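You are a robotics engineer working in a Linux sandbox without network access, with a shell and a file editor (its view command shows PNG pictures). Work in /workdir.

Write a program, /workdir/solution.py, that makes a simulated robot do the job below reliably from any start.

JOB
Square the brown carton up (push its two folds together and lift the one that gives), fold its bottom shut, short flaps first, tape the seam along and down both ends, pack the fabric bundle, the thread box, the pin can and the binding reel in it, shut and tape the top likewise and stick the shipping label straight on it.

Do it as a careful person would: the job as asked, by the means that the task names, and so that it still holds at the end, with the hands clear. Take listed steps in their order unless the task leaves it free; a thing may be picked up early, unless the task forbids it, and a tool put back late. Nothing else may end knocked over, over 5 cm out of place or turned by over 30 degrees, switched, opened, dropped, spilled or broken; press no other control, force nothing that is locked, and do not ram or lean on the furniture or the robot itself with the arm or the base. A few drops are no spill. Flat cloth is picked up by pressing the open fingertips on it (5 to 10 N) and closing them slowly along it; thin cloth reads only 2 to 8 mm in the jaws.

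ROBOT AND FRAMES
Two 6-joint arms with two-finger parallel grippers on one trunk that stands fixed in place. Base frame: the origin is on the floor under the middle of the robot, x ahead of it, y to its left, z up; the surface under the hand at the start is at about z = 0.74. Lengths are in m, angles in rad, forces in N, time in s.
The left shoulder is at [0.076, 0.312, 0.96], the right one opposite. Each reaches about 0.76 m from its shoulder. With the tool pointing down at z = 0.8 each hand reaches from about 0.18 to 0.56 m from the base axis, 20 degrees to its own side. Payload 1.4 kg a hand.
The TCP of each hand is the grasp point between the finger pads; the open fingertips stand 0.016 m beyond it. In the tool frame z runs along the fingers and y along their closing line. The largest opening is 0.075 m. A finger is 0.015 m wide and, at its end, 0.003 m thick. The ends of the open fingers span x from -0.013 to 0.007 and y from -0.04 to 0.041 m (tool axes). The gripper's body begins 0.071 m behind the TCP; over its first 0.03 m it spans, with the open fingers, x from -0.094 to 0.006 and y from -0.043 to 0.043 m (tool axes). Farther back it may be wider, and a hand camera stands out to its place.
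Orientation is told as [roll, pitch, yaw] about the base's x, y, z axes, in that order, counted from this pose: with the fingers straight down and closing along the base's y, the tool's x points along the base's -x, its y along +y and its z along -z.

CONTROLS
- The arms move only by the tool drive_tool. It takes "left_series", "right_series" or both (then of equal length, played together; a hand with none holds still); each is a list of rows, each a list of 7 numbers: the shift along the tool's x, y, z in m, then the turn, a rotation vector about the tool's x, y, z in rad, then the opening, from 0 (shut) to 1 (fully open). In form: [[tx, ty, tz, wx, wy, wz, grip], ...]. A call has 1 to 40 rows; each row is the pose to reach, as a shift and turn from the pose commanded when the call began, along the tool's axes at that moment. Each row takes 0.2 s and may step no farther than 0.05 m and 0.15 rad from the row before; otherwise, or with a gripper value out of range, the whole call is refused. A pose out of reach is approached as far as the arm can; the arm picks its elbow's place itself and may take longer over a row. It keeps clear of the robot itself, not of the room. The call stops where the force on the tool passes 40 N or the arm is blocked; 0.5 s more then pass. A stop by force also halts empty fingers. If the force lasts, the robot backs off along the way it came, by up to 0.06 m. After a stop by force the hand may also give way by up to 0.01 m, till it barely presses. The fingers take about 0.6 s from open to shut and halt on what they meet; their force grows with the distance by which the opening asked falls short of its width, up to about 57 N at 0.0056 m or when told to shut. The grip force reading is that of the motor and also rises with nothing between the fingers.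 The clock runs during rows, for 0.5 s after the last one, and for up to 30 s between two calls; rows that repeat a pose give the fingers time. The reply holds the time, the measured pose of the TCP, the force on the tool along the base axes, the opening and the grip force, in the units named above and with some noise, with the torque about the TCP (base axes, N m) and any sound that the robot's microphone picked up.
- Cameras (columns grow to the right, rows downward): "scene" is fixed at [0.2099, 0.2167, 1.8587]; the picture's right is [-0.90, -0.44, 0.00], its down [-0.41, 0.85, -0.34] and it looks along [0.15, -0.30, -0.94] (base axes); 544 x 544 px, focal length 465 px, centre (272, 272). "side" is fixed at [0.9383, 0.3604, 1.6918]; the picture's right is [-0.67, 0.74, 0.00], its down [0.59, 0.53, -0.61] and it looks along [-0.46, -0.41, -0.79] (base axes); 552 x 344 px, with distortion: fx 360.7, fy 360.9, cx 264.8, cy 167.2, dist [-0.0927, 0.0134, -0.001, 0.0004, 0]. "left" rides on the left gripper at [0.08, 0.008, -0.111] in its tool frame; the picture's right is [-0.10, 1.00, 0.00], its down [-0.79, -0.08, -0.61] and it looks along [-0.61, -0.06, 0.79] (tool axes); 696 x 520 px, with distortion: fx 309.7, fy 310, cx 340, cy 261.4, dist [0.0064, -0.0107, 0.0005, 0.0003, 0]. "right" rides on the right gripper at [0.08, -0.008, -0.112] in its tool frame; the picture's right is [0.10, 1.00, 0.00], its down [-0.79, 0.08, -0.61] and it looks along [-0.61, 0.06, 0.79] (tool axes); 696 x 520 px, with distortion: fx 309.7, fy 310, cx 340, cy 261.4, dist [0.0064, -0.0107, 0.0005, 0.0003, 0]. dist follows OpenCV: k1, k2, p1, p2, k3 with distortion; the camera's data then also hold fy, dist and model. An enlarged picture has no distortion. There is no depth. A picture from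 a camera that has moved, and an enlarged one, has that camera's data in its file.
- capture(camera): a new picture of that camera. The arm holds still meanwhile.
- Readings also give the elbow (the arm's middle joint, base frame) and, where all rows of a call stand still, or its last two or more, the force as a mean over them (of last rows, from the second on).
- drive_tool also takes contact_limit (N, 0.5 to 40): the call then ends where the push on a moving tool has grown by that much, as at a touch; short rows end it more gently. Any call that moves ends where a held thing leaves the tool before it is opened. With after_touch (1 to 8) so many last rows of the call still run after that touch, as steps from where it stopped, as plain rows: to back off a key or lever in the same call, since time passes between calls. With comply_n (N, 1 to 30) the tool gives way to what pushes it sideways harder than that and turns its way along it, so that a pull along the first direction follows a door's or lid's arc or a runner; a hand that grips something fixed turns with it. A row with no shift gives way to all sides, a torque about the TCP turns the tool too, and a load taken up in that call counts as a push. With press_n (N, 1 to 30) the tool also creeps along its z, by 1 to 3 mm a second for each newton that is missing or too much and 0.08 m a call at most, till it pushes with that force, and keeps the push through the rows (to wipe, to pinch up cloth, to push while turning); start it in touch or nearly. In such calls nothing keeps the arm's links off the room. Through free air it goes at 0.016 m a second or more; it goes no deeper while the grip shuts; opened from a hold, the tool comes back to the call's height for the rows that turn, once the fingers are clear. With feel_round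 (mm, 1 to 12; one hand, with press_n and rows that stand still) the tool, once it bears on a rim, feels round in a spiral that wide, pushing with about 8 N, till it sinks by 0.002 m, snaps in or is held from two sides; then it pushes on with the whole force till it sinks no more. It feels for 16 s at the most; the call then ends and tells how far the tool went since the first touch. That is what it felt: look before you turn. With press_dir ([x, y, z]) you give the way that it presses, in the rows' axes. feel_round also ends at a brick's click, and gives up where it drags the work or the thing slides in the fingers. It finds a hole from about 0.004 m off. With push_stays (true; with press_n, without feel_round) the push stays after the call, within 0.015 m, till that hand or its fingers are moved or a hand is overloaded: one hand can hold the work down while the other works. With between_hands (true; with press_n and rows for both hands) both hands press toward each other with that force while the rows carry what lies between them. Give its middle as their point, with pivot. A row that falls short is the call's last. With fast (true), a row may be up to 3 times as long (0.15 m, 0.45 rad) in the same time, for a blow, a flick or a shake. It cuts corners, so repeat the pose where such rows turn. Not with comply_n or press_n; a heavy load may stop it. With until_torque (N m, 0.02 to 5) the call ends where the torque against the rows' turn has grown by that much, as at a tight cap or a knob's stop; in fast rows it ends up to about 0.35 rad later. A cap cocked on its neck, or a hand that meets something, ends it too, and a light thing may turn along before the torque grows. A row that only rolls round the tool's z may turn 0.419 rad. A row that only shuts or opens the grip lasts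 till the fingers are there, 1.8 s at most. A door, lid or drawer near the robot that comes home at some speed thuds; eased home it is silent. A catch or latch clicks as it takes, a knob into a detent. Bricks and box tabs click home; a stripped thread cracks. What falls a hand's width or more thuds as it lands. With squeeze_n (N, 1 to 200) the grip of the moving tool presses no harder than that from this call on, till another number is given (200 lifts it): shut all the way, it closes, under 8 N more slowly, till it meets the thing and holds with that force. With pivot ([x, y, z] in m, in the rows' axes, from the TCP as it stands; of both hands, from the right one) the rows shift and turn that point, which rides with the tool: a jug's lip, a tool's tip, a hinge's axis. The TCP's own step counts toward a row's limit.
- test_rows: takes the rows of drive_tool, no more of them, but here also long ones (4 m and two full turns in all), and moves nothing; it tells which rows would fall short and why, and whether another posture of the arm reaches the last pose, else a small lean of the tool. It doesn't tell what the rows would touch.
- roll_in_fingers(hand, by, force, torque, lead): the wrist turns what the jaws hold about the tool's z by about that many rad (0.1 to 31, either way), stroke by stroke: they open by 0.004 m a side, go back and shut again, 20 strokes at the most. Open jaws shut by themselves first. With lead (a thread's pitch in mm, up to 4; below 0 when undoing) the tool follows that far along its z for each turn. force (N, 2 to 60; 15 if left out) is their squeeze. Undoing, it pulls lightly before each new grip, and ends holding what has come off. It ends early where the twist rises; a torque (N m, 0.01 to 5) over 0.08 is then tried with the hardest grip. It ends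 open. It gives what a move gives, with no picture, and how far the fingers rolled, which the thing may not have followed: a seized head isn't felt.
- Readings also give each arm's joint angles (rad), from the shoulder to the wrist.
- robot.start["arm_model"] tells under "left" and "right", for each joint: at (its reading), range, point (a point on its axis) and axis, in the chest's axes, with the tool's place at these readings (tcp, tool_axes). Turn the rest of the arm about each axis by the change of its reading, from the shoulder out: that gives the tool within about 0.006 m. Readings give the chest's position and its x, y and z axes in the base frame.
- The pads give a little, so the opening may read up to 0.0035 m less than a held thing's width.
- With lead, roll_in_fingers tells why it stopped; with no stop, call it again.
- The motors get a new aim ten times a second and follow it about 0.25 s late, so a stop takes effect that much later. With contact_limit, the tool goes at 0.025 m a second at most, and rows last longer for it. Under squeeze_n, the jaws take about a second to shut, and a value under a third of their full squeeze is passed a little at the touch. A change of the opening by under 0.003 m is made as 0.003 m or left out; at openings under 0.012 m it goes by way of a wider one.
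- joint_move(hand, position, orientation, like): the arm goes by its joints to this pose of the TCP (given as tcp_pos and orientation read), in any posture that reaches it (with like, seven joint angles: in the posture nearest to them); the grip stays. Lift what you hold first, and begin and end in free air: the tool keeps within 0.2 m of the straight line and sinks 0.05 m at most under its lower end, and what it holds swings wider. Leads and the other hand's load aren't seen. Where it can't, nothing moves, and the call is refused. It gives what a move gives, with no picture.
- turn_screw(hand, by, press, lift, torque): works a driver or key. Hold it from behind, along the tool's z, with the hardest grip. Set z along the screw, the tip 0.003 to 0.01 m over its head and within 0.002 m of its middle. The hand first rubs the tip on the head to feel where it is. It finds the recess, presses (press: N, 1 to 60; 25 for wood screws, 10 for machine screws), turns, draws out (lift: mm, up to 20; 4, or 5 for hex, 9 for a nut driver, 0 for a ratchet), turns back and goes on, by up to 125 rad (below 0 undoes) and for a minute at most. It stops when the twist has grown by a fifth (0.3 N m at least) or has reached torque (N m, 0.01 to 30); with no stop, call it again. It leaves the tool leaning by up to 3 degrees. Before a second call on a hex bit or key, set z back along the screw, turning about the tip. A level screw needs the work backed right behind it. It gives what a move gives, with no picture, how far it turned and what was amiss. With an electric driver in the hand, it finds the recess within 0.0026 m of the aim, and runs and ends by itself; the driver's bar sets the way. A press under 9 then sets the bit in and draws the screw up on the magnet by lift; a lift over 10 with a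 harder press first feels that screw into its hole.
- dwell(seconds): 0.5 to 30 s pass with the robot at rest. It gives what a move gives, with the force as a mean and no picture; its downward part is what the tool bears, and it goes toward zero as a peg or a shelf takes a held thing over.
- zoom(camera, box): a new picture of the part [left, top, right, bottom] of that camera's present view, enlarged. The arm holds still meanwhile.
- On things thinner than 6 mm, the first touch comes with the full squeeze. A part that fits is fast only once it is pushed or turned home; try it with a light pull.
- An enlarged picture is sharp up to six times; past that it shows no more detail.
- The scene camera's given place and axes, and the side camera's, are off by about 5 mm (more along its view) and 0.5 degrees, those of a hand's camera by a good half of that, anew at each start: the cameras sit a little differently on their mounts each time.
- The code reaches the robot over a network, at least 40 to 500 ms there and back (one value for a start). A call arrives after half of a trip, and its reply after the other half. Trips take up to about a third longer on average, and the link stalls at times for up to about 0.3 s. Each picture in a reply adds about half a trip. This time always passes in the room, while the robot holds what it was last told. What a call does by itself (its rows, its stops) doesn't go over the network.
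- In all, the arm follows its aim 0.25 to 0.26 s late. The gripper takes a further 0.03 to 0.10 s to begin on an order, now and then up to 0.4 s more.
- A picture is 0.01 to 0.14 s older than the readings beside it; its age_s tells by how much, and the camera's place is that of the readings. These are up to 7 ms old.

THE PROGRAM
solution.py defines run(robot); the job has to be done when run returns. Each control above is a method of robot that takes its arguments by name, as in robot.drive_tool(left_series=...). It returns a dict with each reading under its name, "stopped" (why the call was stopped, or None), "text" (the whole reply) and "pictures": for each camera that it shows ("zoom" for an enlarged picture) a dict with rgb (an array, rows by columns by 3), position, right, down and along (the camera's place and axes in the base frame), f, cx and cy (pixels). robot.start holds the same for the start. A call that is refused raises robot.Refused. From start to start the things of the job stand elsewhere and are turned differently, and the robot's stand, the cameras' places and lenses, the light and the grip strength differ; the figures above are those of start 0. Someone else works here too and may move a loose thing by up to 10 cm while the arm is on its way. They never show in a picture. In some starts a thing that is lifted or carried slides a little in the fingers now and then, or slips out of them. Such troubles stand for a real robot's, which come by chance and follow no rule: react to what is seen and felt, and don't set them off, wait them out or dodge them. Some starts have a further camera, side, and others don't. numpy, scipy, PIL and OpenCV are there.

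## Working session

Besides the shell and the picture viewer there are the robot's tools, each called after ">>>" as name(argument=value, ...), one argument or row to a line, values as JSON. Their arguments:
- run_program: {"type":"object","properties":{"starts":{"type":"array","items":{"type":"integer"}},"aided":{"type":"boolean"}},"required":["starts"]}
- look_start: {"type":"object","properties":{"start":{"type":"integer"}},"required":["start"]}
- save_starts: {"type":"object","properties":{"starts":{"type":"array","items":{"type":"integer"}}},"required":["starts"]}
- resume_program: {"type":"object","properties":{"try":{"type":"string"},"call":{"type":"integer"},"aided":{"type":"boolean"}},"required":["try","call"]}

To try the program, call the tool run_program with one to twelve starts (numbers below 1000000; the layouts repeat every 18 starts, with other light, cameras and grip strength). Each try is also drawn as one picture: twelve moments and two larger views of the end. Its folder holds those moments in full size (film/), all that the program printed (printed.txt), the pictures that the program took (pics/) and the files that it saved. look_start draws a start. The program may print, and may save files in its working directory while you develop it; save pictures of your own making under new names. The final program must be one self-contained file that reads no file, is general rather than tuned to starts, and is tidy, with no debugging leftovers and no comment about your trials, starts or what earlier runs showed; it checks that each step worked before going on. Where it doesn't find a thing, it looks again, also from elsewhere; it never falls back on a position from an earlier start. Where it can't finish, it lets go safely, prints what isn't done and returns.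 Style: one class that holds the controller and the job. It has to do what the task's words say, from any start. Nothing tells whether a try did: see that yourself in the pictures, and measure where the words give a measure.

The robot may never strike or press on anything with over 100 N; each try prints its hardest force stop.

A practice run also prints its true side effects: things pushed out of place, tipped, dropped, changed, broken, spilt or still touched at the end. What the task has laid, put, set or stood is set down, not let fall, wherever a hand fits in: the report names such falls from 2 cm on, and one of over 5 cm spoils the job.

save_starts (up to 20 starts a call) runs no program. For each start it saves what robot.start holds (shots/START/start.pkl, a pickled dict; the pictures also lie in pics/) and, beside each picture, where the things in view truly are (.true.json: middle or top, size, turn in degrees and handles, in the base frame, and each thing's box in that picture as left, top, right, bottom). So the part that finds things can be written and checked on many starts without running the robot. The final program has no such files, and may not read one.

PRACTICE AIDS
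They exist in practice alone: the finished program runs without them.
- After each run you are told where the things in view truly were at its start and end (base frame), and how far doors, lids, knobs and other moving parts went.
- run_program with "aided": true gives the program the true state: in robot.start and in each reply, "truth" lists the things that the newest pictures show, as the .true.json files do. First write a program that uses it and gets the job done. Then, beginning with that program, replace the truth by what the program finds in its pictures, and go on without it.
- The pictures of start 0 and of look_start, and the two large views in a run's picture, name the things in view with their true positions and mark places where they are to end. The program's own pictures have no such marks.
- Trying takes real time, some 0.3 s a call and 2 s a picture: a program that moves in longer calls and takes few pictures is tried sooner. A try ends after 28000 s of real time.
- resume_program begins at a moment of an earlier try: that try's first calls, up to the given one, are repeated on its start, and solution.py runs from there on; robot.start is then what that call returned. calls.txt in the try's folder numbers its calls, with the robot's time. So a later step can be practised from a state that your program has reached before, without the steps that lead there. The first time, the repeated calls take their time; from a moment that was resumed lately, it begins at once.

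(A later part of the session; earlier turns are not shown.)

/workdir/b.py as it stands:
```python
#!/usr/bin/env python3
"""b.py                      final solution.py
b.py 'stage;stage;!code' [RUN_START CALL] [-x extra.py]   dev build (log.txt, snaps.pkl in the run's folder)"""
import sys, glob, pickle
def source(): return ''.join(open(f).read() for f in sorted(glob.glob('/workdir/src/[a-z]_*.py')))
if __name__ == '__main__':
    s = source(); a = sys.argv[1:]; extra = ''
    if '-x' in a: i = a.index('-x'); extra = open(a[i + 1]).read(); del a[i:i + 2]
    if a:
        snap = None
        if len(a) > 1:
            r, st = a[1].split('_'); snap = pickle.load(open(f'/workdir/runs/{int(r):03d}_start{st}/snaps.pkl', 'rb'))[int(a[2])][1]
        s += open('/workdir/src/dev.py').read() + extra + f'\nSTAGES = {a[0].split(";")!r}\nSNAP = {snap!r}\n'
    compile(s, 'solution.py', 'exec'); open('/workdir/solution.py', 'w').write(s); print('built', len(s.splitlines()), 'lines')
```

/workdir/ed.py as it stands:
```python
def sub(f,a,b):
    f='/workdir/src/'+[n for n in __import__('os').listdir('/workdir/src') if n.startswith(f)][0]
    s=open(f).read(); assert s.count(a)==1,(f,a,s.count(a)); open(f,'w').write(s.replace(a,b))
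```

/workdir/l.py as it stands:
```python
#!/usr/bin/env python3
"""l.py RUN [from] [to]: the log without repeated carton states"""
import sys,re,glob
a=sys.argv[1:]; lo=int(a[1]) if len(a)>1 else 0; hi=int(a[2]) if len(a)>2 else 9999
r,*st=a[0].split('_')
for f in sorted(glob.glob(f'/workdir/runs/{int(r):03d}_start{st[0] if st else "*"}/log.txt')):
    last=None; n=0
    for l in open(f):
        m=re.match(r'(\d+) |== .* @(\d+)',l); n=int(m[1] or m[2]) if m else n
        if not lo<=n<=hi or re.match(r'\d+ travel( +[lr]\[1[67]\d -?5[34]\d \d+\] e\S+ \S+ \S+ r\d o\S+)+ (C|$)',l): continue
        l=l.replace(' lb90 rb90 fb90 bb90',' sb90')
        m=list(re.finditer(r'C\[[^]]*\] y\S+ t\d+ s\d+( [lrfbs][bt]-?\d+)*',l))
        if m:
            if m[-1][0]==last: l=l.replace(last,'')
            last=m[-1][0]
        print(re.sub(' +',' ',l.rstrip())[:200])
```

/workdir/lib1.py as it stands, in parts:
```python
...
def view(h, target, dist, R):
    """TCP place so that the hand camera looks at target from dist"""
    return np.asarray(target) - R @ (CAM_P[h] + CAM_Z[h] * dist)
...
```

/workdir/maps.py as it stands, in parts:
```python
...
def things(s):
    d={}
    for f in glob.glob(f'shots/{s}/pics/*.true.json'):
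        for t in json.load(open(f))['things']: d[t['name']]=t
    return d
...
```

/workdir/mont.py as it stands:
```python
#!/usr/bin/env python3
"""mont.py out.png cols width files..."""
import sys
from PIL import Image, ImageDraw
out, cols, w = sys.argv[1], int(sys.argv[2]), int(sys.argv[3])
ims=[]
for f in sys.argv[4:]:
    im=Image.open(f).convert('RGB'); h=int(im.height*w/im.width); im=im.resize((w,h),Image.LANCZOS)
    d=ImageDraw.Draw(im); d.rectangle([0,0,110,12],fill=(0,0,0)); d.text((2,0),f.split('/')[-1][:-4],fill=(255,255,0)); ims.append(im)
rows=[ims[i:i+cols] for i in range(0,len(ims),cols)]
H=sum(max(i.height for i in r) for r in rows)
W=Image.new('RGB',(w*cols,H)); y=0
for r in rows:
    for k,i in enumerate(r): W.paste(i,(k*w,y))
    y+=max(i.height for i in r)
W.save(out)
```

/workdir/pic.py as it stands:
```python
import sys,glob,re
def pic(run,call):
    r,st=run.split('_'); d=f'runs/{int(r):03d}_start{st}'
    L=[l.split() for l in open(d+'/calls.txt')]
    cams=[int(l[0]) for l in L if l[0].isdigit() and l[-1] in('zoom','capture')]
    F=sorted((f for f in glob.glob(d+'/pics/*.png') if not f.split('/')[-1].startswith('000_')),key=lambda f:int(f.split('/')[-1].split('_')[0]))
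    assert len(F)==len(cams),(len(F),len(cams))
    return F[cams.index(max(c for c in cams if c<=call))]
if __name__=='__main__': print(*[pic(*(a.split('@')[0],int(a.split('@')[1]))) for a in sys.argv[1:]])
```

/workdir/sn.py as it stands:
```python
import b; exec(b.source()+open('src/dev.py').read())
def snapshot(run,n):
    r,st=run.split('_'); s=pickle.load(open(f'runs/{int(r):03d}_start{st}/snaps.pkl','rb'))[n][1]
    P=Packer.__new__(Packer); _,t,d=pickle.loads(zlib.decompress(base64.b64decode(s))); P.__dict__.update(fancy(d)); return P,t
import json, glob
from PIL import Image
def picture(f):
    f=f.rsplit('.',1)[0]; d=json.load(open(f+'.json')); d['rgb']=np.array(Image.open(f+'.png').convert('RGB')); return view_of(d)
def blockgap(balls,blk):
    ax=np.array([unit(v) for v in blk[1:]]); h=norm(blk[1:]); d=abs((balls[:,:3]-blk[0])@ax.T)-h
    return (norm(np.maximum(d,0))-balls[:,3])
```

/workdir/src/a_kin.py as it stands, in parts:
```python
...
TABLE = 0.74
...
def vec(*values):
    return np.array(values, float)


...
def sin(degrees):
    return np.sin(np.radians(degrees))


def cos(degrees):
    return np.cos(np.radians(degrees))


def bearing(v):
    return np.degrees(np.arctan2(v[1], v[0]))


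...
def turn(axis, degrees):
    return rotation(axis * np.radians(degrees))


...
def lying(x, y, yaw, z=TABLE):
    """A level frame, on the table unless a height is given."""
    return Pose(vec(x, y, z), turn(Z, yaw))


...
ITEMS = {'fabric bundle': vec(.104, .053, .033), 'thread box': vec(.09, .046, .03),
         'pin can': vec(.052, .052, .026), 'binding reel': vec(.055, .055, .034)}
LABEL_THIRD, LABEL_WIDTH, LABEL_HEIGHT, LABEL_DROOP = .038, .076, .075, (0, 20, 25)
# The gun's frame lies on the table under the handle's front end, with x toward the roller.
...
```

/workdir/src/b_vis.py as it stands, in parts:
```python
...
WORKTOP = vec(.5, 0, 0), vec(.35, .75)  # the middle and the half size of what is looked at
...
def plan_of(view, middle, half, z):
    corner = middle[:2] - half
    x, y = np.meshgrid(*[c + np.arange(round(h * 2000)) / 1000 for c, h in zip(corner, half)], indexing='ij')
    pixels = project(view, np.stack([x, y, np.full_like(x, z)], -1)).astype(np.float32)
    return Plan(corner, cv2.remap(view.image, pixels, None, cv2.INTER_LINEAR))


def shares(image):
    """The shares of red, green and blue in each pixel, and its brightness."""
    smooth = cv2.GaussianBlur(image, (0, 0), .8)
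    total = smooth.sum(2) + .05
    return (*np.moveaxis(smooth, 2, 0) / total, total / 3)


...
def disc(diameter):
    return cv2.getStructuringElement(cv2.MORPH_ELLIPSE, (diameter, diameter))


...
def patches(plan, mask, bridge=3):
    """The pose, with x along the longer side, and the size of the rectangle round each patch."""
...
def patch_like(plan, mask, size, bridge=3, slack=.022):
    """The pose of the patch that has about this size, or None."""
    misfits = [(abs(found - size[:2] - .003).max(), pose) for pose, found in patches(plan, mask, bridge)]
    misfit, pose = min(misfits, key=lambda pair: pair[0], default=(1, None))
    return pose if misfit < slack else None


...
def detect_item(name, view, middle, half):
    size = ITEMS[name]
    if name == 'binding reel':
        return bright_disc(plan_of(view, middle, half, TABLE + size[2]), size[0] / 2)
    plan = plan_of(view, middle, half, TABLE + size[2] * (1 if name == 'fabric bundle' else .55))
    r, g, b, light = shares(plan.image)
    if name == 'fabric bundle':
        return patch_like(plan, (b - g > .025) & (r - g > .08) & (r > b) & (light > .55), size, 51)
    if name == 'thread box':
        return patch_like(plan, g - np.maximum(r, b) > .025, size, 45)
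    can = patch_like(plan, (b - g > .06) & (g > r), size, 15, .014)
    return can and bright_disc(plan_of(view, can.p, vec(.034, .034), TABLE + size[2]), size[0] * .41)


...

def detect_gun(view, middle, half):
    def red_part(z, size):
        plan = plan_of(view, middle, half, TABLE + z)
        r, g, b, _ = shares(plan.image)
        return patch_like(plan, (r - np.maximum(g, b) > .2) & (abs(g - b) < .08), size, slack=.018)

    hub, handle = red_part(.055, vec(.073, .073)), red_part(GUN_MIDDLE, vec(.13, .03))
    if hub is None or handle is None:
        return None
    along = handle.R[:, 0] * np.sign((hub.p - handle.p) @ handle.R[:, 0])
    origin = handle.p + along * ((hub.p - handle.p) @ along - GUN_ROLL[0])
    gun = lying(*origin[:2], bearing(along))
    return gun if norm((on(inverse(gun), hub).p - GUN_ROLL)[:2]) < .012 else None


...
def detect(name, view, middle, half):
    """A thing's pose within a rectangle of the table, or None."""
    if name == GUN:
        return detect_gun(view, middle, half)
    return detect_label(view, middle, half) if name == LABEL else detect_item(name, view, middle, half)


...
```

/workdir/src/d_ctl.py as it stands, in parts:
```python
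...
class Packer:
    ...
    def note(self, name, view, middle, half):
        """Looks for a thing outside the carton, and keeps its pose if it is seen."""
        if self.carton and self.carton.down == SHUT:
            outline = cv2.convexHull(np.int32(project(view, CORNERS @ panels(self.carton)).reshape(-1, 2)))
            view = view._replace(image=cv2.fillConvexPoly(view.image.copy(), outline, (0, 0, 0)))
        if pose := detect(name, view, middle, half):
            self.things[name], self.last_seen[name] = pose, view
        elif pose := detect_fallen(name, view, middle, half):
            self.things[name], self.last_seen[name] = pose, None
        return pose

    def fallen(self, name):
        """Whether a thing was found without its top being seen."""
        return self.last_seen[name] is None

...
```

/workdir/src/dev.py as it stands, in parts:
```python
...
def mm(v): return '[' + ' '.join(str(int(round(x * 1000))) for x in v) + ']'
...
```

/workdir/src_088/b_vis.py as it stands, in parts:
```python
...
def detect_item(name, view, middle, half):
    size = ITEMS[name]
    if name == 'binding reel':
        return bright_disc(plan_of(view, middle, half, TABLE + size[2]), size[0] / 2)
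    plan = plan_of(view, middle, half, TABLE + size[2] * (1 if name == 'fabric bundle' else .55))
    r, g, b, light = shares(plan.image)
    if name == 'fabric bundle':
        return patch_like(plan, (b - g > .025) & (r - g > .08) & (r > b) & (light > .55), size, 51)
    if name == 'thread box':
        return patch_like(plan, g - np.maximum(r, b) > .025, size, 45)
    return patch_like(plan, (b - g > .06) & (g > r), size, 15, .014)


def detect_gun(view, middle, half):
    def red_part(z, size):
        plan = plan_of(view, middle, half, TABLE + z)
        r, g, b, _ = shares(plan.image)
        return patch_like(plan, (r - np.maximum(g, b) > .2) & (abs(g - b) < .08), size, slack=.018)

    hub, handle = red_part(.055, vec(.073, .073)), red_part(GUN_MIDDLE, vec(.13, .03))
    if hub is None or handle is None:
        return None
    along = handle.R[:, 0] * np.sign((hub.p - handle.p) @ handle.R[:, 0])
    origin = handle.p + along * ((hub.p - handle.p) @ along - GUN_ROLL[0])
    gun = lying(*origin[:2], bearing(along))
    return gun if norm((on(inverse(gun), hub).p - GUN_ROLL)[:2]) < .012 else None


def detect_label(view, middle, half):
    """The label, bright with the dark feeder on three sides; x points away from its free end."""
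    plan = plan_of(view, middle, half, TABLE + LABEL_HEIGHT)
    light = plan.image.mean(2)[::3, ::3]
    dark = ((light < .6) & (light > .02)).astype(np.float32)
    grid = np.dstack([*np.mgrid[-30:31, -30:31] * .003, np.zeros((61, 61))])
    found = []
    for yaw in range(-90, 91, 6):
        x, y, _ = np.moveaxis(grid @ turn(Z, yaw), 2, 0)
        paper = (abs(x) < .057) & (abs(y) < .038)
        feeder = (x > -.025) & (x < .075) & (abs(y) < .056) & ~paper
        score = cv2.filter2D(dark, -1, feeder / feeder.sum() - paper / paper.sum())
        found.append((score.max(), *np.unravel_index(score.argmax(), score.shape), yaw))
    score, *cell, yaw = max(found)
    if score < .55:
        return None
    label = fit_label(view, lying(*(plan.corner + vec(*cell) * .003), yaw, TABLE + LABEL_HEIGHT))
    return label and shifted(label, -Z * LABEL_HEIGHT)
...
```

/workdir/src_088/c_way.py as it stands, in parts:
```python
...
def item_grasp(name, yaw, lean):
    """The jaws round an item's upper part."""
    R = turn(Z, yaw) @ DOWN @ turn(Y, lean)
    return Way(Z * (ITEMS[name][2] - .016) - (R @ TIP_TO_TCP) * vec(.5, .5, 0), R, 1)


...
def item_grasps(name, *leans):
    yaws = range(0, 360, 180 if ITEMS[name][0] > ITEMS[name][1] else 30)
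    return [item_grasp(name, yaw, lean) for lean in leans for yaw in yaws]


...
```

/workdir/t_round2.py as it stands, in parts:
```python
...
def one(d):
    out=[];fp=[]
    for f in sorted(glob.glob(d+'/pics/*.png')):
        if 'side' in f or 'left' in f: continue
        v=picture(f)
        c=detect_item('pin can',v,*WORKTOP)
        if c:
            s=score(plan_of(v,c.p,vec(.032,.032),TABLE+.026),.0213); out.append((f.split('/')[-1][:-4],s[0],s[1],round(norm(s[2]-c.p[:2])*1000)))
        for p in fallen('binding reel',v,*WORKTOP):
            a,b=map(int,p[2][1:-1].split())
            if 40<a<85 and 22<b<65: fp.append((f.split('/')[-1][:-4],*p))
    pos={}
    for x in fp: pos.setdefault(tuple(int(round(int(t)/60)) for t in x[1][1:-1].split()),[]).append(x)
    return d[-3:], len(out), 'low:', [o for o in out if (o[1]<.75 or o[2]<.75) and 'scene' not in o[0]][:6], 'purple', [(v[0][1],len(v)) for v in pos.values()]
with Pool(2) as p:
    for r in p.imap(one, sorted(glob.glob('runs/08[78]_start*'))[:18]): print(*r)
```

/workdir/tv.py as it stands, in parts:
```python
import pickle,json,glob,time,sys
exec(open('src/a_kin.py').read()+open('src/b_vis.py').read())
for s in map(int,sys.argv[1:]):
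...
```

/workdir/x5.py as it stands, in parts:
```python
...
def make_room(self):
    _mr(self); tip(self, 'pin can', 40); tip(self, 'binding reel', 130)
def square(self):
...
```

View /workdir/v/m.png

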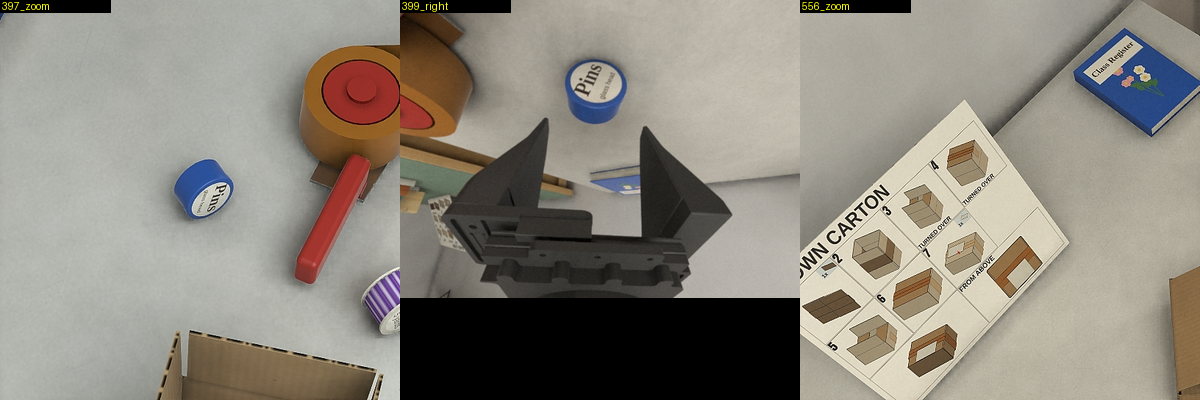

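```bash
cd /workdir; export OMP_NUM_THREADS=1; cat > p5.py <<'E'
from ed import sub
import re
s=open('src/b_vis.py').read()
old=s[s.index("    can = patch_like(plan, (b - g > .06)"):s.index("def detect_gun")]
sub('b', old, '''    return patch_like(plan, (b - g > .06) & (g > r), size, 15, .014)


def drum_side(size, yaw, sight):
    """How the curved side of a drum on its rim shows in a plan when it is seen in this direction."""
    ring = np.array([turn(Z, yaw) @ vec(cos(angle), 0, sin(angle)) for angle in range(0, 360, 15)]) * size[0] / 2
    axis = turn(Z, yaw) @ Y * size[2] / 2
    near = axis if axis @ sight < 0 else -axis
    image = np.zeros((161, 161), np.float32)
    for points, value in ((np.vstack([ring + near, ring - near]), 1), (ring * .9 + near, 0)):
        cells = (points - sight * points[:, 2:] / sight[2])[:, 1::-1] * 1000 + 80.5
        cv2.fillConvexPoly(image, cv2.convexHull(np.int32(cells)), value)
    return image


def detect_fallen(name, view, middle, half):
    """The blue can or the purple reel where it has rolled on to its rim, with y along its axis, or None."""
    def coloured(middle, half):
        plan = plan_of(view, middle, half, TABLE + ITEMS[name][0] / 2)
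        r, g, b, _ = shares(plan.image)
        mask = np.float32((b - g > .06) & (b > r) & ((g > r) == (name == 'pin can')))
        return plan, cv2.morphologyEx(mask, cv2.MORPH_CLOSE, disc(9))

    found = [(.66, None)]
    for patch in [pose for pose, size in patches(*coloured(middle, half)) if .04 < size[0] < .15]:
        plan, mask = coloured(patch.p, vec(.08, .08))
        for yaw in range(0, 180, 6):
            side = drum_side(ITEMS[name], yaw, patch.p + Z * ITEMS[name][0] / 2 - view.p)
            _, shared, _, cell = cv2.minMaxLoc(cv2.filter2D(mask, -1, side, borderType=cv2.BORDER_CONSTANT))
            pose = lying(*(plan.corner + vec(*cell[::-1]) / 1000), yaw)
            found.append((shared / (side.sum() + mask.sum() - shared), pose))
    return max(found, key=lambda pair: pair[0])[1]


''')
sub('d', """        if pose := detect(name, view, middle, half):
            self.things[name], self.last_seen[name] = pose, view
        elif pose := detect_fallen(name, view, middle, half):
            self.things[name], self.last_seen[name] = pose, None
""", """        if pose := name in DRUMS and detect_fallen(name, view, middle, half):
            self.things[name], self.last_seen[name] = pose, None
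        elif pose := detect(name, view, middle, half):
            self.things[name], self.last_seen[name] = pose, view
""")
sub('d', "Whether a thing was found without its top being seen.", "Whether a thing lies on its rim, so that no view of its top is kept.")
sub('a', "LABEL_THIRD, LABEL_WIDTH,", "DRUMS = ('pin can', 'binding reel')\nLABEL_THIRD, LABEL_WIDTH,")
sub('c', """    yaws = range(0, 360, 180 if ITEMS[name][0] > ITEMS[name][1] else 30)
    return [item_grasp(name, yaw, lean) for lean in leans for yaw in yaws]""", """    return [item_grasp(name, yaw, lean) for lean in leans for yaw in range(0, 360, 30 if name in DRUMS else 180)]""")
E
python3 p5.py; cat > t_round3.py <<'E'
import b
src=b.source().replace("found = [(.66, None)]","found = [(.3, None)]").replace("    return max(found, key=lambda pair: pair[0])[1]\n","    return max(found, key=lambda pair: pair[0])\n")
b.source=lambda:src
from sn import *
from multiprocessing import Pool
def one(d):
    out={n:[] for n in DRUMS}
    for f in sorted(glob.glob(d+'/pics/*.png')):
        if 'side' in f or 'left' in f or 'scene' in f: continue
        v=picture(f)
        for n in DRUMS:
            s,p=detect_fallen(n,v,*WORKTOP)
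            if p: out[n].append((round(float(s),2),f.split('/')[-1][:5],round(bearing(p.R[:,0]))))
    if '/08' in d: return d[-3:],[sorted(o)[-2:] for o in out.values()]
    return d[5:],[([x for x in o if x[1][4]=='r' and int(x[1][:3])>200], np.percentile([x[0] for x in o if x[1][4]=='z' and 200<int(x[1][:3])<380] or [0],[10,50]).round(2).tolist(), sorted({x[2] for x in o if x[0]>.66 and x[1][4]=='z' and 200<int(x[1][:3])<380})) for o in out.values()]
with Pool(2) as p:
    for r in p.imap(one, sorted(glob.glob('runs/09[01]_start*'))+sorted(glob.glob('runs/08[78]_start*'))[:18]): print(*r)
E
python3 t_round3.py | sed "s/[',]//g" | cut -c1-400
```

```text
090_start114 [([(0.7 287_r 144) (0.83 411_r 132)] [0.77 0.77] [138]) ([(0.32 287_r 66) (0.69 411_r 30) (0.81 428_r 48) (0.84 430_r 42)] [0.69 0.7] [36 54])]
090_start115 [([(0.83 303_r 132) (0.83 311_r 132) (0.73 315_r 126) (0.78 335_r 144) (0.82 460_r 138) (0.74 506_r 96) (0.74 546_r 84) (0.74 585_r 96)] [0.79 0.79] [138]) ([(0.76 303_r 36) (0.77 311_r 42) (0.73 315_r 36) (0.75 331_r 36) (0.77 476_r 42) (0.83 478_r 48)] [0.63 0.64] [])]
090_start14 [([(0.82 292_r 42) (0.72 410_r 48) (0.31 463_r 36) (0.5 470_r 138) (0.47 472_r 162) (0.75 474_r 102) (0.38 503_r 36) (0.5 509_r 138) (0.53 511_r 168) (0.76 513_r 102)] [0.78 0.82] [48 54]) ([(0.37 410_r 54) (0.82 426_r 36) (0.83 428_r 42) (0.8 430_r 36) (0.8 444_r 42) (0.84 446_r 42)] [0.68 0.68] [36])]
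091_start115 [([(0.55 282_r 144) (0.79 422_r 144)] [0.75 0.75] [138]) ([(0.75 278_r 54) (0.57 282_r 0) (0.76 439_r 48) (0.76 442_r 48) (0.81 454_r 168) (0.82 456_r 168)] [0.64 0.64] [])]
091_start14 [([(0.81 265_r 42) (0.72 399_r 42) (0.74 411_r 36) (0.72 424_r 36) (0.73 436_r 36)] [0.77 0.81] [42 48 54]) ([] [0.69 0.69] [42])]
100 [[(0.38 312_z 6) (0.41 000_r 54)] [(0.43 000_r 54) (0.46 040_r 30)]]
101 [[(0.4 319_z 6) (0.43 047_r 42)] [(0.34 372_r 84) (0.34 374_r 102)]]
102 [[(0.44 049_r 6) (0.46 042_r 150)] [(0.33 049_r 36) (0.39 000_r 30)]]
103 [[(0.43 049_r 24) (0.56 047_r 90)] []]
104 [[(0.44 299_z 24) (0.44 312_z 24)] [(0.34 086_r 12) (0.41 315_r 48)]]
105 [[(0.39 035_r 132) (0.42 048_r 48)] [(0.32 048_r 174) (0.46 050_r 12)]]
106 [[(0.36 000_r 60) (0.46 315_r 108)] [(0.42 000_r 30) (0.42 037_r 168)]]
107 [[(0.47 100_z 6) (0.48 316_z 6)] [(0.33 037_r 0)]]
108 [[(0.36 037_r 0) (0.41 199_r 66)] [(0.47 049_r 18)]]
109 [[(0.39 128_z 18) (0.41 195_r 126)] [(0.32 000_r 144)]]
110 [[(0.43 269_z 6) (0.48 253_z 6)] [(0.36 323_r 102) (0.46 000_r 42)]]
111 [[(0.36 107_r 120) (0.41 209_r 90)] [(0.31 000_r 18) (0.38 033_r 168)]]
112 [[(0.38 201_r 126) (0.42 308_r 114)] [(0.33 000_r 30) (0.36 038_r 12)]]
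113 [[(0.46 201_z 6) (0.48 036_r 30)] [(0.44 000_r 48) (0.47 048_r 36)]]
114 [[(0.36 077_r 42) (0.4 000_r 48)] []]
115 [[(0.85 217_z 78) (0.86 230_r 72)] [(0.36 115_z 30) (0.36 224_z 30)]]
116 [[(0.43 048_r 6) (0.47 050_r 6)] [(0.35 000_r 36) (0.35 307_r 48)]]
117 [[(0.58 314_z 72) (0.64 091_z 72)] [(0.38 000_r 30) (0.46 316_r 42)]]
```

```bash
cd /workdir; export OMP_NUM_THREADS=1; d=runs/088_start117/pics; python3 mont.py v/m.png 4 320 $d/091_zoom.png $d/314_zoom.png $d/338_zoom.png $(python3 pic.py 88_117@999)
```

```text
(no output)
```

View /workdir/v/m.png

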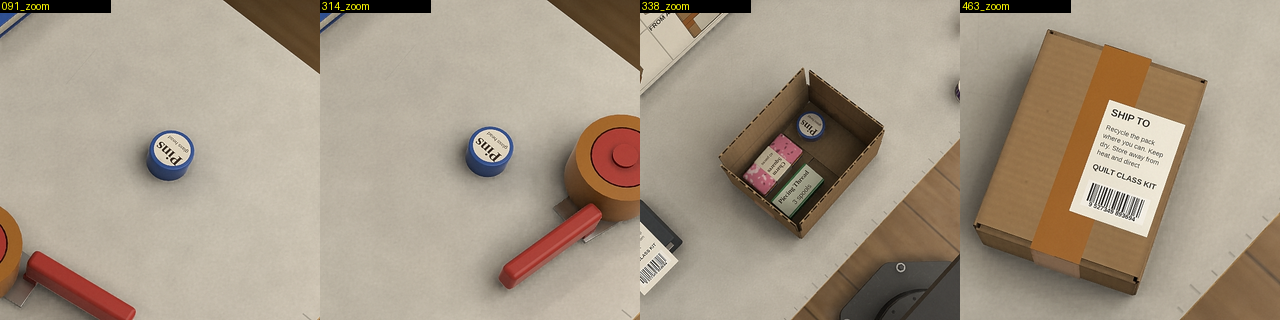

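```bash
cd /workdir; export OMP_NUM_THREADS=1; cat > p6.py <<'E'
from ed import sub
sub('b', '''def drum_side(size, yaw, sight):
    """How the curved side of a drum on its rim shows in a plan when it is seen in this direction."""
    ring = np.array([turn(Z, yaw) @ vec(cos(angle), 0, sin(angle)) for angle in range(0, 360, 15)]) * size[0] / 2
    axis = turn(Z, yaw) @ Y * size[2] / 2
    near = axis if axis @ sight < 0 else -axis
''', '''def drum_side(size, R, sight):
    """How the curved side of a drum, with its axis along y of R, shows in a plan from this line of sight."""
    ring = np.array([R @ vec(cos(angle), 0, sin(angle)) for angle in range(0, 360, 15)]) * size[0] / 2
    near = R[:, 1] * np.copysign(size[2] / 2, -R[:, 1] @ sight)
''')
sub('b', '''        for yaw in range(0, 180, 6):
            side = drum_side(ITEMS[name], yaw, patch.p + Z * ITEMS[name][0] / 2 - view.p)
            _, shared, _, cell = cv2.minMaxLoc(cv2.filter2D(mask, -1, side, borderType=cv2.BORDER_CONSTANT))
            pose = lying(*(plan.corner + vec(*cell[::-1]) / 1000), yaw)
''', '''        for yaw, tilt in [(0, 90)] + [(yaw, 0) for yaw in range(0, 180, 6)]:
            side = drum_side(ITEMS[name], turn(Z, yaw) @ turn(X, tilt), patch.p + Z * ITEMS[name][0] / 2 - view.p)
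            _, shared, _, cell = cv2.minMaxLoc(cv2.filter2D(mask, -1, side, borderType=cv2.BORDER_CONSTANT))
            pose = None if tilt else lying(*(plan.corner + vec(*cell[::-1]) / 1000), yaw)
''')
sub('b', "found = [(.66, None)]", "found = [(.55, None)]")
E
python3 p6.py; cat > t_round3.py <<'E'
from sn import *
from multiprocessing import Pool
def one(d):
    out={n:[] for n in DRUMS}
    for f in sorted(glob.glob(d+'/pics/*.png')):
        if 'side' in f or 'left' in f or 'scene' in f: continue
        v=picture(f)
        for n in DRUMS:
            p=detect_fallen(n,v,*WORKTOP)
            if p: out[n].append(f.split('/')[-1][:5]+mm(p.p[:2]))
    return d[5:],[(len(o),o[:2]) for o in out.values()]
with Pool(2) as p:
    for r in p.imap(one, sorted(glob.glob('runs/091_start*'))+sorted(glob.glob('runs/08[78]_start*'))):
        if r[1][0][0] or r[1][1][0]: print(*r)
E
python3 t_round3.py | sed "s/[',]//g" | cut -c1-400
```

```text
091_start115 [(53 [131_z[490 -295] 132_z[490 -295]]) (52 [148_z[494 -419] 150_z[495 -419]])]
091_start14 [(47 [128_z[575 -353] 129_z[575 -352]]) (42 [143_z[371 -285] 145_z[371 -286]])]
087_start103 [(1 [047_r[816 -596]]) (0 [])]
088_start115 [(19 [086_z[482 -292] 091_r[487 -298]]) (0 [])]
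088_start117 [(1 [091_z[778 -548]]) (0 [])]
```

```bash
cd /workdir; export OMP_NUM_THREADS=1; cat > p7.py <<'E'
from ed import sub
sub('b', '''    for patch in [pose for pose, size in patches(*coloured(middle, half)) if .04 < size[0] < .15]:
        plan, mask = coloured(patch.p, vec(.08, .08))
''', '''    for patch, (length, _) in patches(*coloured(middle, half)):
        plan, mask = coloured(patch.p, vec(.08, .08))
        in_full_view = plan.image[40:120, 40:120].any(2).all()
        if not (in_full_view and .04 < length < .15 and patch.p[0] < FARTHEST):
            continue
''')
sub('b', "# the middle and the half size of what is looked at\n", "# the middle and the half size of what is looked at\nFARTHEST = .72  # how far ahead a fingertip reaches\n")
E
python3 p7.py; python3 t_round3.py | sed "s/[',]//g" | cut -c1-200; python3 b.py; python3 lint.py | grep -v "no doc";  sed -i "s/'pin can', 40/'pin can', 70/; s/'binding reel', 130/'binding reel', 20/" x5.py; Q=-q python3 dr.py '!job(self,"make_room")' 7 | cut -c1-200; python3 b.py '!job(self)' -x x5.py
```

```text
091_start115 [(49 [131_z[490 -295] 132_z[490 -295]]) (40 [148_z[494 -419] 150_z[495 -419]])]
091_start14 [(26 [128_z[575 -353] 184_z[575 -353]]) (42 [143_z[371 -285] 145_z[371 -286]])]
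088_start115 [(17 [086_z[482 -292] 091_r[487 -298]]) (0 [])]
built 1974 lines
7: 1062s end_tape/roll arms 0.018
built 2111 lines
```

```bash
cd /workdir; export OMP_NUM_THREADS=1; python3 -c "
from ed import sub
sub('b','.any(2).all()','.any(2).mean() > .88')"; python3 t_round3.py | sed "s/[',]//g" | cut -c1-200; Q=-q python3 dr.py '!job(self,"make_room")' 7 | cut -c1-200; python3 b.py '!job(self)' -x x5.py
```

```text
091_start115 [(51 [131_z[490 -295] 132_z[490 -295]]) (51 [148_z[494 -419] 150_z[495 -419]])]
091_start14 [(42 [128_z[575 -353] 145_z[575 -353]]) (42 [143_z[371 -285] 145_z[371 -286]])]
088_start115 [(18 [086_z[482 -292] 091_r[487 -298]]) (0 [])]
7: 1062s end_tape/roll arms 0.018
built 2111 lines
```

>>> run_program(
  starts=[14,117],
  aided=true,
)

```text
start 14: the program ran to its end; ended at 1189 s after 580 calls; force stops 1, the hardest at 40 N; side effects: none; picture: runs/092_start14/film.png
truly, at the start (base frame, m): brown carton middle [0.516, 0.067, 0.742], turned -67.0 degrees; fabric bundle middle [0.509, 0.45, 0.756], turned 23.0 degrees; brown carton inside top [0.481, 0.053, 0.821], turned -67.0 degrees; thread box middle [0.574, 0.257, 0.755], turned -94.0 degrees; pin can middle [0.399, -0.131, 0.753], turned 34.0 degrees; binding reel middle [0.38, -0.292, 0.757], turned -103.0 degrees; shipping label middle [0.696, 0.252, 0.815], turned -69.0 degrees; brown carton left bottom flap middle [0.433, 0.059, 0.748], turned to 0.0 degrees (shut 90.0, open 0.0); brown carton front bottom flap middle [0.439, 0.035, 0.742], turned to 0.0 degrees (shut 90.0, open 0.0); brown carton back bottom flap middle [0.499, -0.109, 0.751], turned to 0.0 degrees (shut 90.0, open 0.0); brown carton left wall middle [0.507, 0.089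, 0.748], turned to 2.0 degrees (shut 90.0, open 0.0); brown carton right bottom flap middle [0.511, -0.129, 0.744], turned to -0.0 degrees (shut 90.0, open 0.0); brown carton left top flap middle [0.58, 0.12, 0.748], turned to 0.0 degrees (shut 90.0, open 0.0); brown carton back wall middle [0.576, -0.077, 0.751], turned to 178.0 degrees (shut 90.0, open 0.0); brown carton front top flap middle [0.593, 0.099, 0.742], turned to 0.0 degrees (shut 90.0, open 0.0)
truly, at the end (base frame, m): brown carton middle [0.529, 0.019, 0.785], turned -65.0 degrees; fabric bundle middle [0.477, 0.032, 0.763], turned -68.0 degrees; brown carton inside top [0.457, -0.015, 0.748], turned -65.0 degrees; thread box middle [0.417, 0.012, 0.762], turned 112.0 degrees; pin can middle [0.519, -0.053, 0.76], turned -65.0 degrees; binding reel middle [0.45, -0.052, 0.774], turned 112.0 degrees; shipping label middle [0.422, -0.027, 0.831], turned -156.0 degrees; red tape gun middle [0.481, -0.44, 0.769], turned -99.0 degrees
truly, parts that move: brown carton left bottom flap turns from 90 (shut) to 0 (open) degrees: 0 at the start, 0 to 146.5 on the way, 89.7 at the end; brown carton front bottom flap turns from 90 (shut) to 0 (open) degrees: 0 at the start, -3.8 to 90.3 on the way, 90 at the end; brown carton back bottom flap turns from 90 (shut) to 0 (open) degrees: 0 at the start, -7.8 to 90.3 on the way, 90 at the end; brown carton left wall turns from 90 (shut) to 0 (open) degrees: 2 at the start, 2 to 135 on the way, 89.9 at the end; brown carton right bottom flap turns from 90 (shut) to 0 (open) degrees: -0 at the start, -0 to 90 on the way, 89.9 at the end; brown carton left top flap turns from 90 (shut) to 0 (open) degrees: 0 at the start, -1.1 to 123.6 on the way, 89.9 at the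 end; brown carton back wall turns from 90 (shut) to 0 (open) degrees: 178 at the start, 45 to 178 on the way, 90.1 at the end; brown carton front top flap turns from 90 (shut) to 0 (open) degrees: 0 at the start, -15.2 to 90.3 on the way, 90.2 at the end
make_room 108 the binding reel has moved
Trying again, as the binding reel has moved.
open_carton 189 a move was stopped in row 3 (left hand): the force on the tool passed 
Trying again, as a move was stopped in row 3 (left hand): the force on the tool passed its limit at 40 N (the readings are from after the stop); the commanded pose is now the measured one.

start 117: the program ran to its end; ended at 1035 s after 490 calls; force stops 0; side effects: none; picture: runs/092_start117/film.png
truly, at the start (base frame, m): brown carton middle [0.456, 0.074, 0.742], turned -90.0 degrees; fabric bundle middle [0.356, 0.353, 0.756], turned -99.0 degrees; brown carton inside top [0.418, 0.074, 0.821], turned -90.0 degrees; thread box middle [0.44, 0.332, 0.755], turned 73.0 degrees; pin can middle [0.33, -0.262, 0.753], turned -1.0 degrees; binding reel middle [0.333, -0.344, 0.757], turned -143.0 degrees; shipping label middle [0.543, 0.277, 0.815], turned -90.0 degrees; brown carton back bottom flap middle [0.374, -0.082, 0.751], turned to 0.0 degrees (shut 90.0, open 0.0); brown carton front bottom flap middle [0.373, 0.074, 0.742], turned to 0.0 degrees (shut 90.0, open 0.0); brown carton back wall middle [0.457, -0.082, 0.751], turned to 178.0 degrees (shut 90.0, open 0.0); brown carton left bottom flap middle [0.376, 0.097, 0.748], turned to 0.0 degrees (shut 90.0, open 0.0); brown carton left wall middle [0.456, 0.098, 0.748], turned to 2.0 degrees (shut 90.0, open 0.0); brown carton back top flap middle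 [0.54, -0.081, 0.751], turned to 0.0 degrees (shut 90.0, open 0.0); brown carton front top flap middle [0.539, 0.075, 0.742], turned to 0.0 degrees (shut 90.0, open 0.0); brown carton left top flap middle [0.535, 0.098, 0.748], turned to 0.0 degrees (shut 90.0, open 0.0); red tape gun middle [0.588, -0.299, 0.769], turned 10.0 degrees
truly, at the end (base frame, m): brown carton middle [0.533, -0.018, 0.785], turned -66.0 degrees; brown carton inside top [0.46, -0.051, 0.748], turned -66.0 degrees; thread box middle [0.418, -0.022, 0.762], turned -68.0 degrees; pin can middle [0.524, -0.09, 0.773], turned 22.0 degrees; binding reel middle [0.457, -0.088, 0.775], turned -68.0 degrees; shipping label middle [0.425, -0.063, 0.831], turned -156.0 degrees; red tape gun middle [0.458, -0.551, 0.769], turned -128.0 degrees
truly, parts that move: brown carton back bottom flap turns from 90 (shut) to 0 (open) degrees: 0 at the start, -8 to 90.3 on the way, 90 at the end; brown carton front bottom flap turns from 90 (shut) to 0 (open) degrees: 0 at the start, -3.3 to 90.3 on the way, 90 at the end; brown carton back wall turns from 90 (shut) to 0 (open) degrees: 178 at the start, 45 to 178 on the way, 90.1 at the end; brown carton left bottom flap turns from 90 (shut) to 0 (open) degrees: 0 at the start, 0 to 145.6 on the way, 89.7 at the end; brown carton left wall turns from 90 (shut) to 0 (open) degrees: 2 at the start, 2 to 135 on the way, 89.9 at the end; brown carton back top flap turns from 90 (shut) to 0 (open) degrees: 0 at the start, -6.7 to 90.3 on the way, 90.2 at the end; brown carton front top flap turns from 90 (shut) to 0 (open) degrees: 0 at the start, -14.7 to 90.3 on the way, 90.2 at the end; brown carton left top flap turns from 90 (shut) to 0 (open) degrees: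 0 at the start, -1.5 to 123.6 on the way, 89.9 at the end
```

```bash
cd /workdir; export OMP_NUM_THREADS=1; ./l.py 92_14 104 109 | cut -c1-130; ./l.py 92_14 183 193 | cut -c1-200; echo; ./l.py 92_14 200 218 | grep "push\|open_c" | cut -c1-170; for s in 112 117; do grep -n -i "stop" runs/088_start$s/calls.txt | head -3; done
```

```text
105 SEEN pin can [551 -383] y174 true [559 -376 766] y160.0 t88
106 SEEN binding reel [376 -296] y0 true [380 -292 757] y-103.0 t0
TIP binding reel 1.0492403876506105
107 travel r[375 -299 808] e[0 0 0] r0 o74.9 C[546 -5 746] y23 t0 s2
108 like 0.00 [24 -4 0]
FAILED RuntimeError('the binding reel has moved')
109 let_go r[372 -300 808] e[-2 -1 0] r1 o74.9
183 open_carton l[480 202 740] e[-1 0 17] r1 o38.0 r[499 -186 739] e[0 1 14] r0 o0.0 C[490 16 746] y4 t0 s2
184 push l[486 185 743] e[4 9 6] r1 o38.0 r[499 -184 739] e[0 1 -1] r0 o0.0 C[492 7 746] y3 t0 s2
185 push l[485 183 743] e[3 7 7] r1 o38.0 r[499 -181 740] e[0 5 0] r0 o0.0
186 push l[480 181 761] e[-2 6 -6] r1 o38.0 r[499 -180 740] e[0 5 0] r0 o0.0 C[490 7 755] y4 t3 s2
187 push l[479 178 788] e[-3 8 -8] r1 o38.0 r[498 -178 740] e[-1 8 0] r1 o0.0 C[489 6 768] y4 t7 s2
188 push l[479 173 820] e[-3 8 -7] r2 o38.0 r[499 -177 740] e[0 9 0] r1 o0.0 C[489 4 784] y4 t12 s2
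189 push l[481 159 852] e[-1 4 -5] r3 o38.0 r[496 -186 741] e[-3 0 1] r2 o0.0 C[490 6 752] y4 t3 s5 stopped in row 3 (left hand): the force on the tool passed its limit at 40 N (the readings are from 
FAILED RuntimeError('a move was stopped in row 3 (left hand): the force on the tool passed its limit at 40 N (the readings are from after the stop); the commanded pose is now the measured one')
190 let_go l[480 154 853] e[-1 -5 1] r2 o52.8 r[498 -181 742] e[2 4 1] r1 o14.8 C[490 19 750] y4 t1 s4
191 let_go r[492 -182 797] e[2 3 -4] r2 o14.8 C[490 20 750] y4 t0 s4
192 let_go l[480 166 904] e[-1 -3 -8] r2 o52.8

== open_carton @200
203 open_carton l[478 203 741] e[-1 -2 17] r1 o38.0 r[500 -185 738] e[-1 -1 13] r0 o2.7
204 push l[481 187 742] e[1 11 5] r1 o38.0 r[500 -185 740] e[0 0 0] r0 o2.7 C[492 9 750] y5 t0 s4
205 push l[482 185 743] e[2 9 6] r1 o38.0 r[500 -181 740] e[-1 4 0] r1 o2.3
206 push l[479 183 762] e[-1 9 -4] r1 o38.0 r[500 -180 740] e[-1 5 0] r1 o1.9 C[490 9 759] y5 t5 s10
207 push l[479 177 793] e[-2 6 -4] r1 o38.0 r[500 -179 740] e[-1 6 0] r1 o1.5 C[491 7 775] y5 t14 s19
208 push l[481 165 827] e[0 1 0] r1 o38.0 r[499 -176 740] e[-1 9 0] r1 o1.1 C[492 2 792] y5 t24 s29
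209 open_carton l[491 -64 942] e[-2 -12 1] r2 o38.0 r[500 -186 744] e[-1 4 4] r0 o2.3 C[500 -122 845] y3 t105 s107
210 open_carton l[481 157 842] e[-1 1 -1] r0 o38.0 r[500 -186 740] e[0 4 0] r1 o2.7 C[495 -7 800] y3 t34 s34
211 open_carton l[481 181 880] e[-1 0 -3] r0 o38.0 r[501 -214 778] e[1 1 -2] r1 o2.7 C[493 28 790] y3 t0 s36
```

```bash
cd /workdir; export OMP_NUM_THREADS=1; Q=-q python3 dr.py '!job(self,"make_room")' 2>&1 | grep -c "EXC\|reach\|free way\|no room"; python3 b.py; python3 lint.py | grep -v "no doc"; cp solution.py final_093.py; grep -c "dev harness" solution.py; tail -5 solution.py
```

```text
0
built 1974 lines
0
                self.let_go()


def run(robot):
    Packer(robot).work()
```

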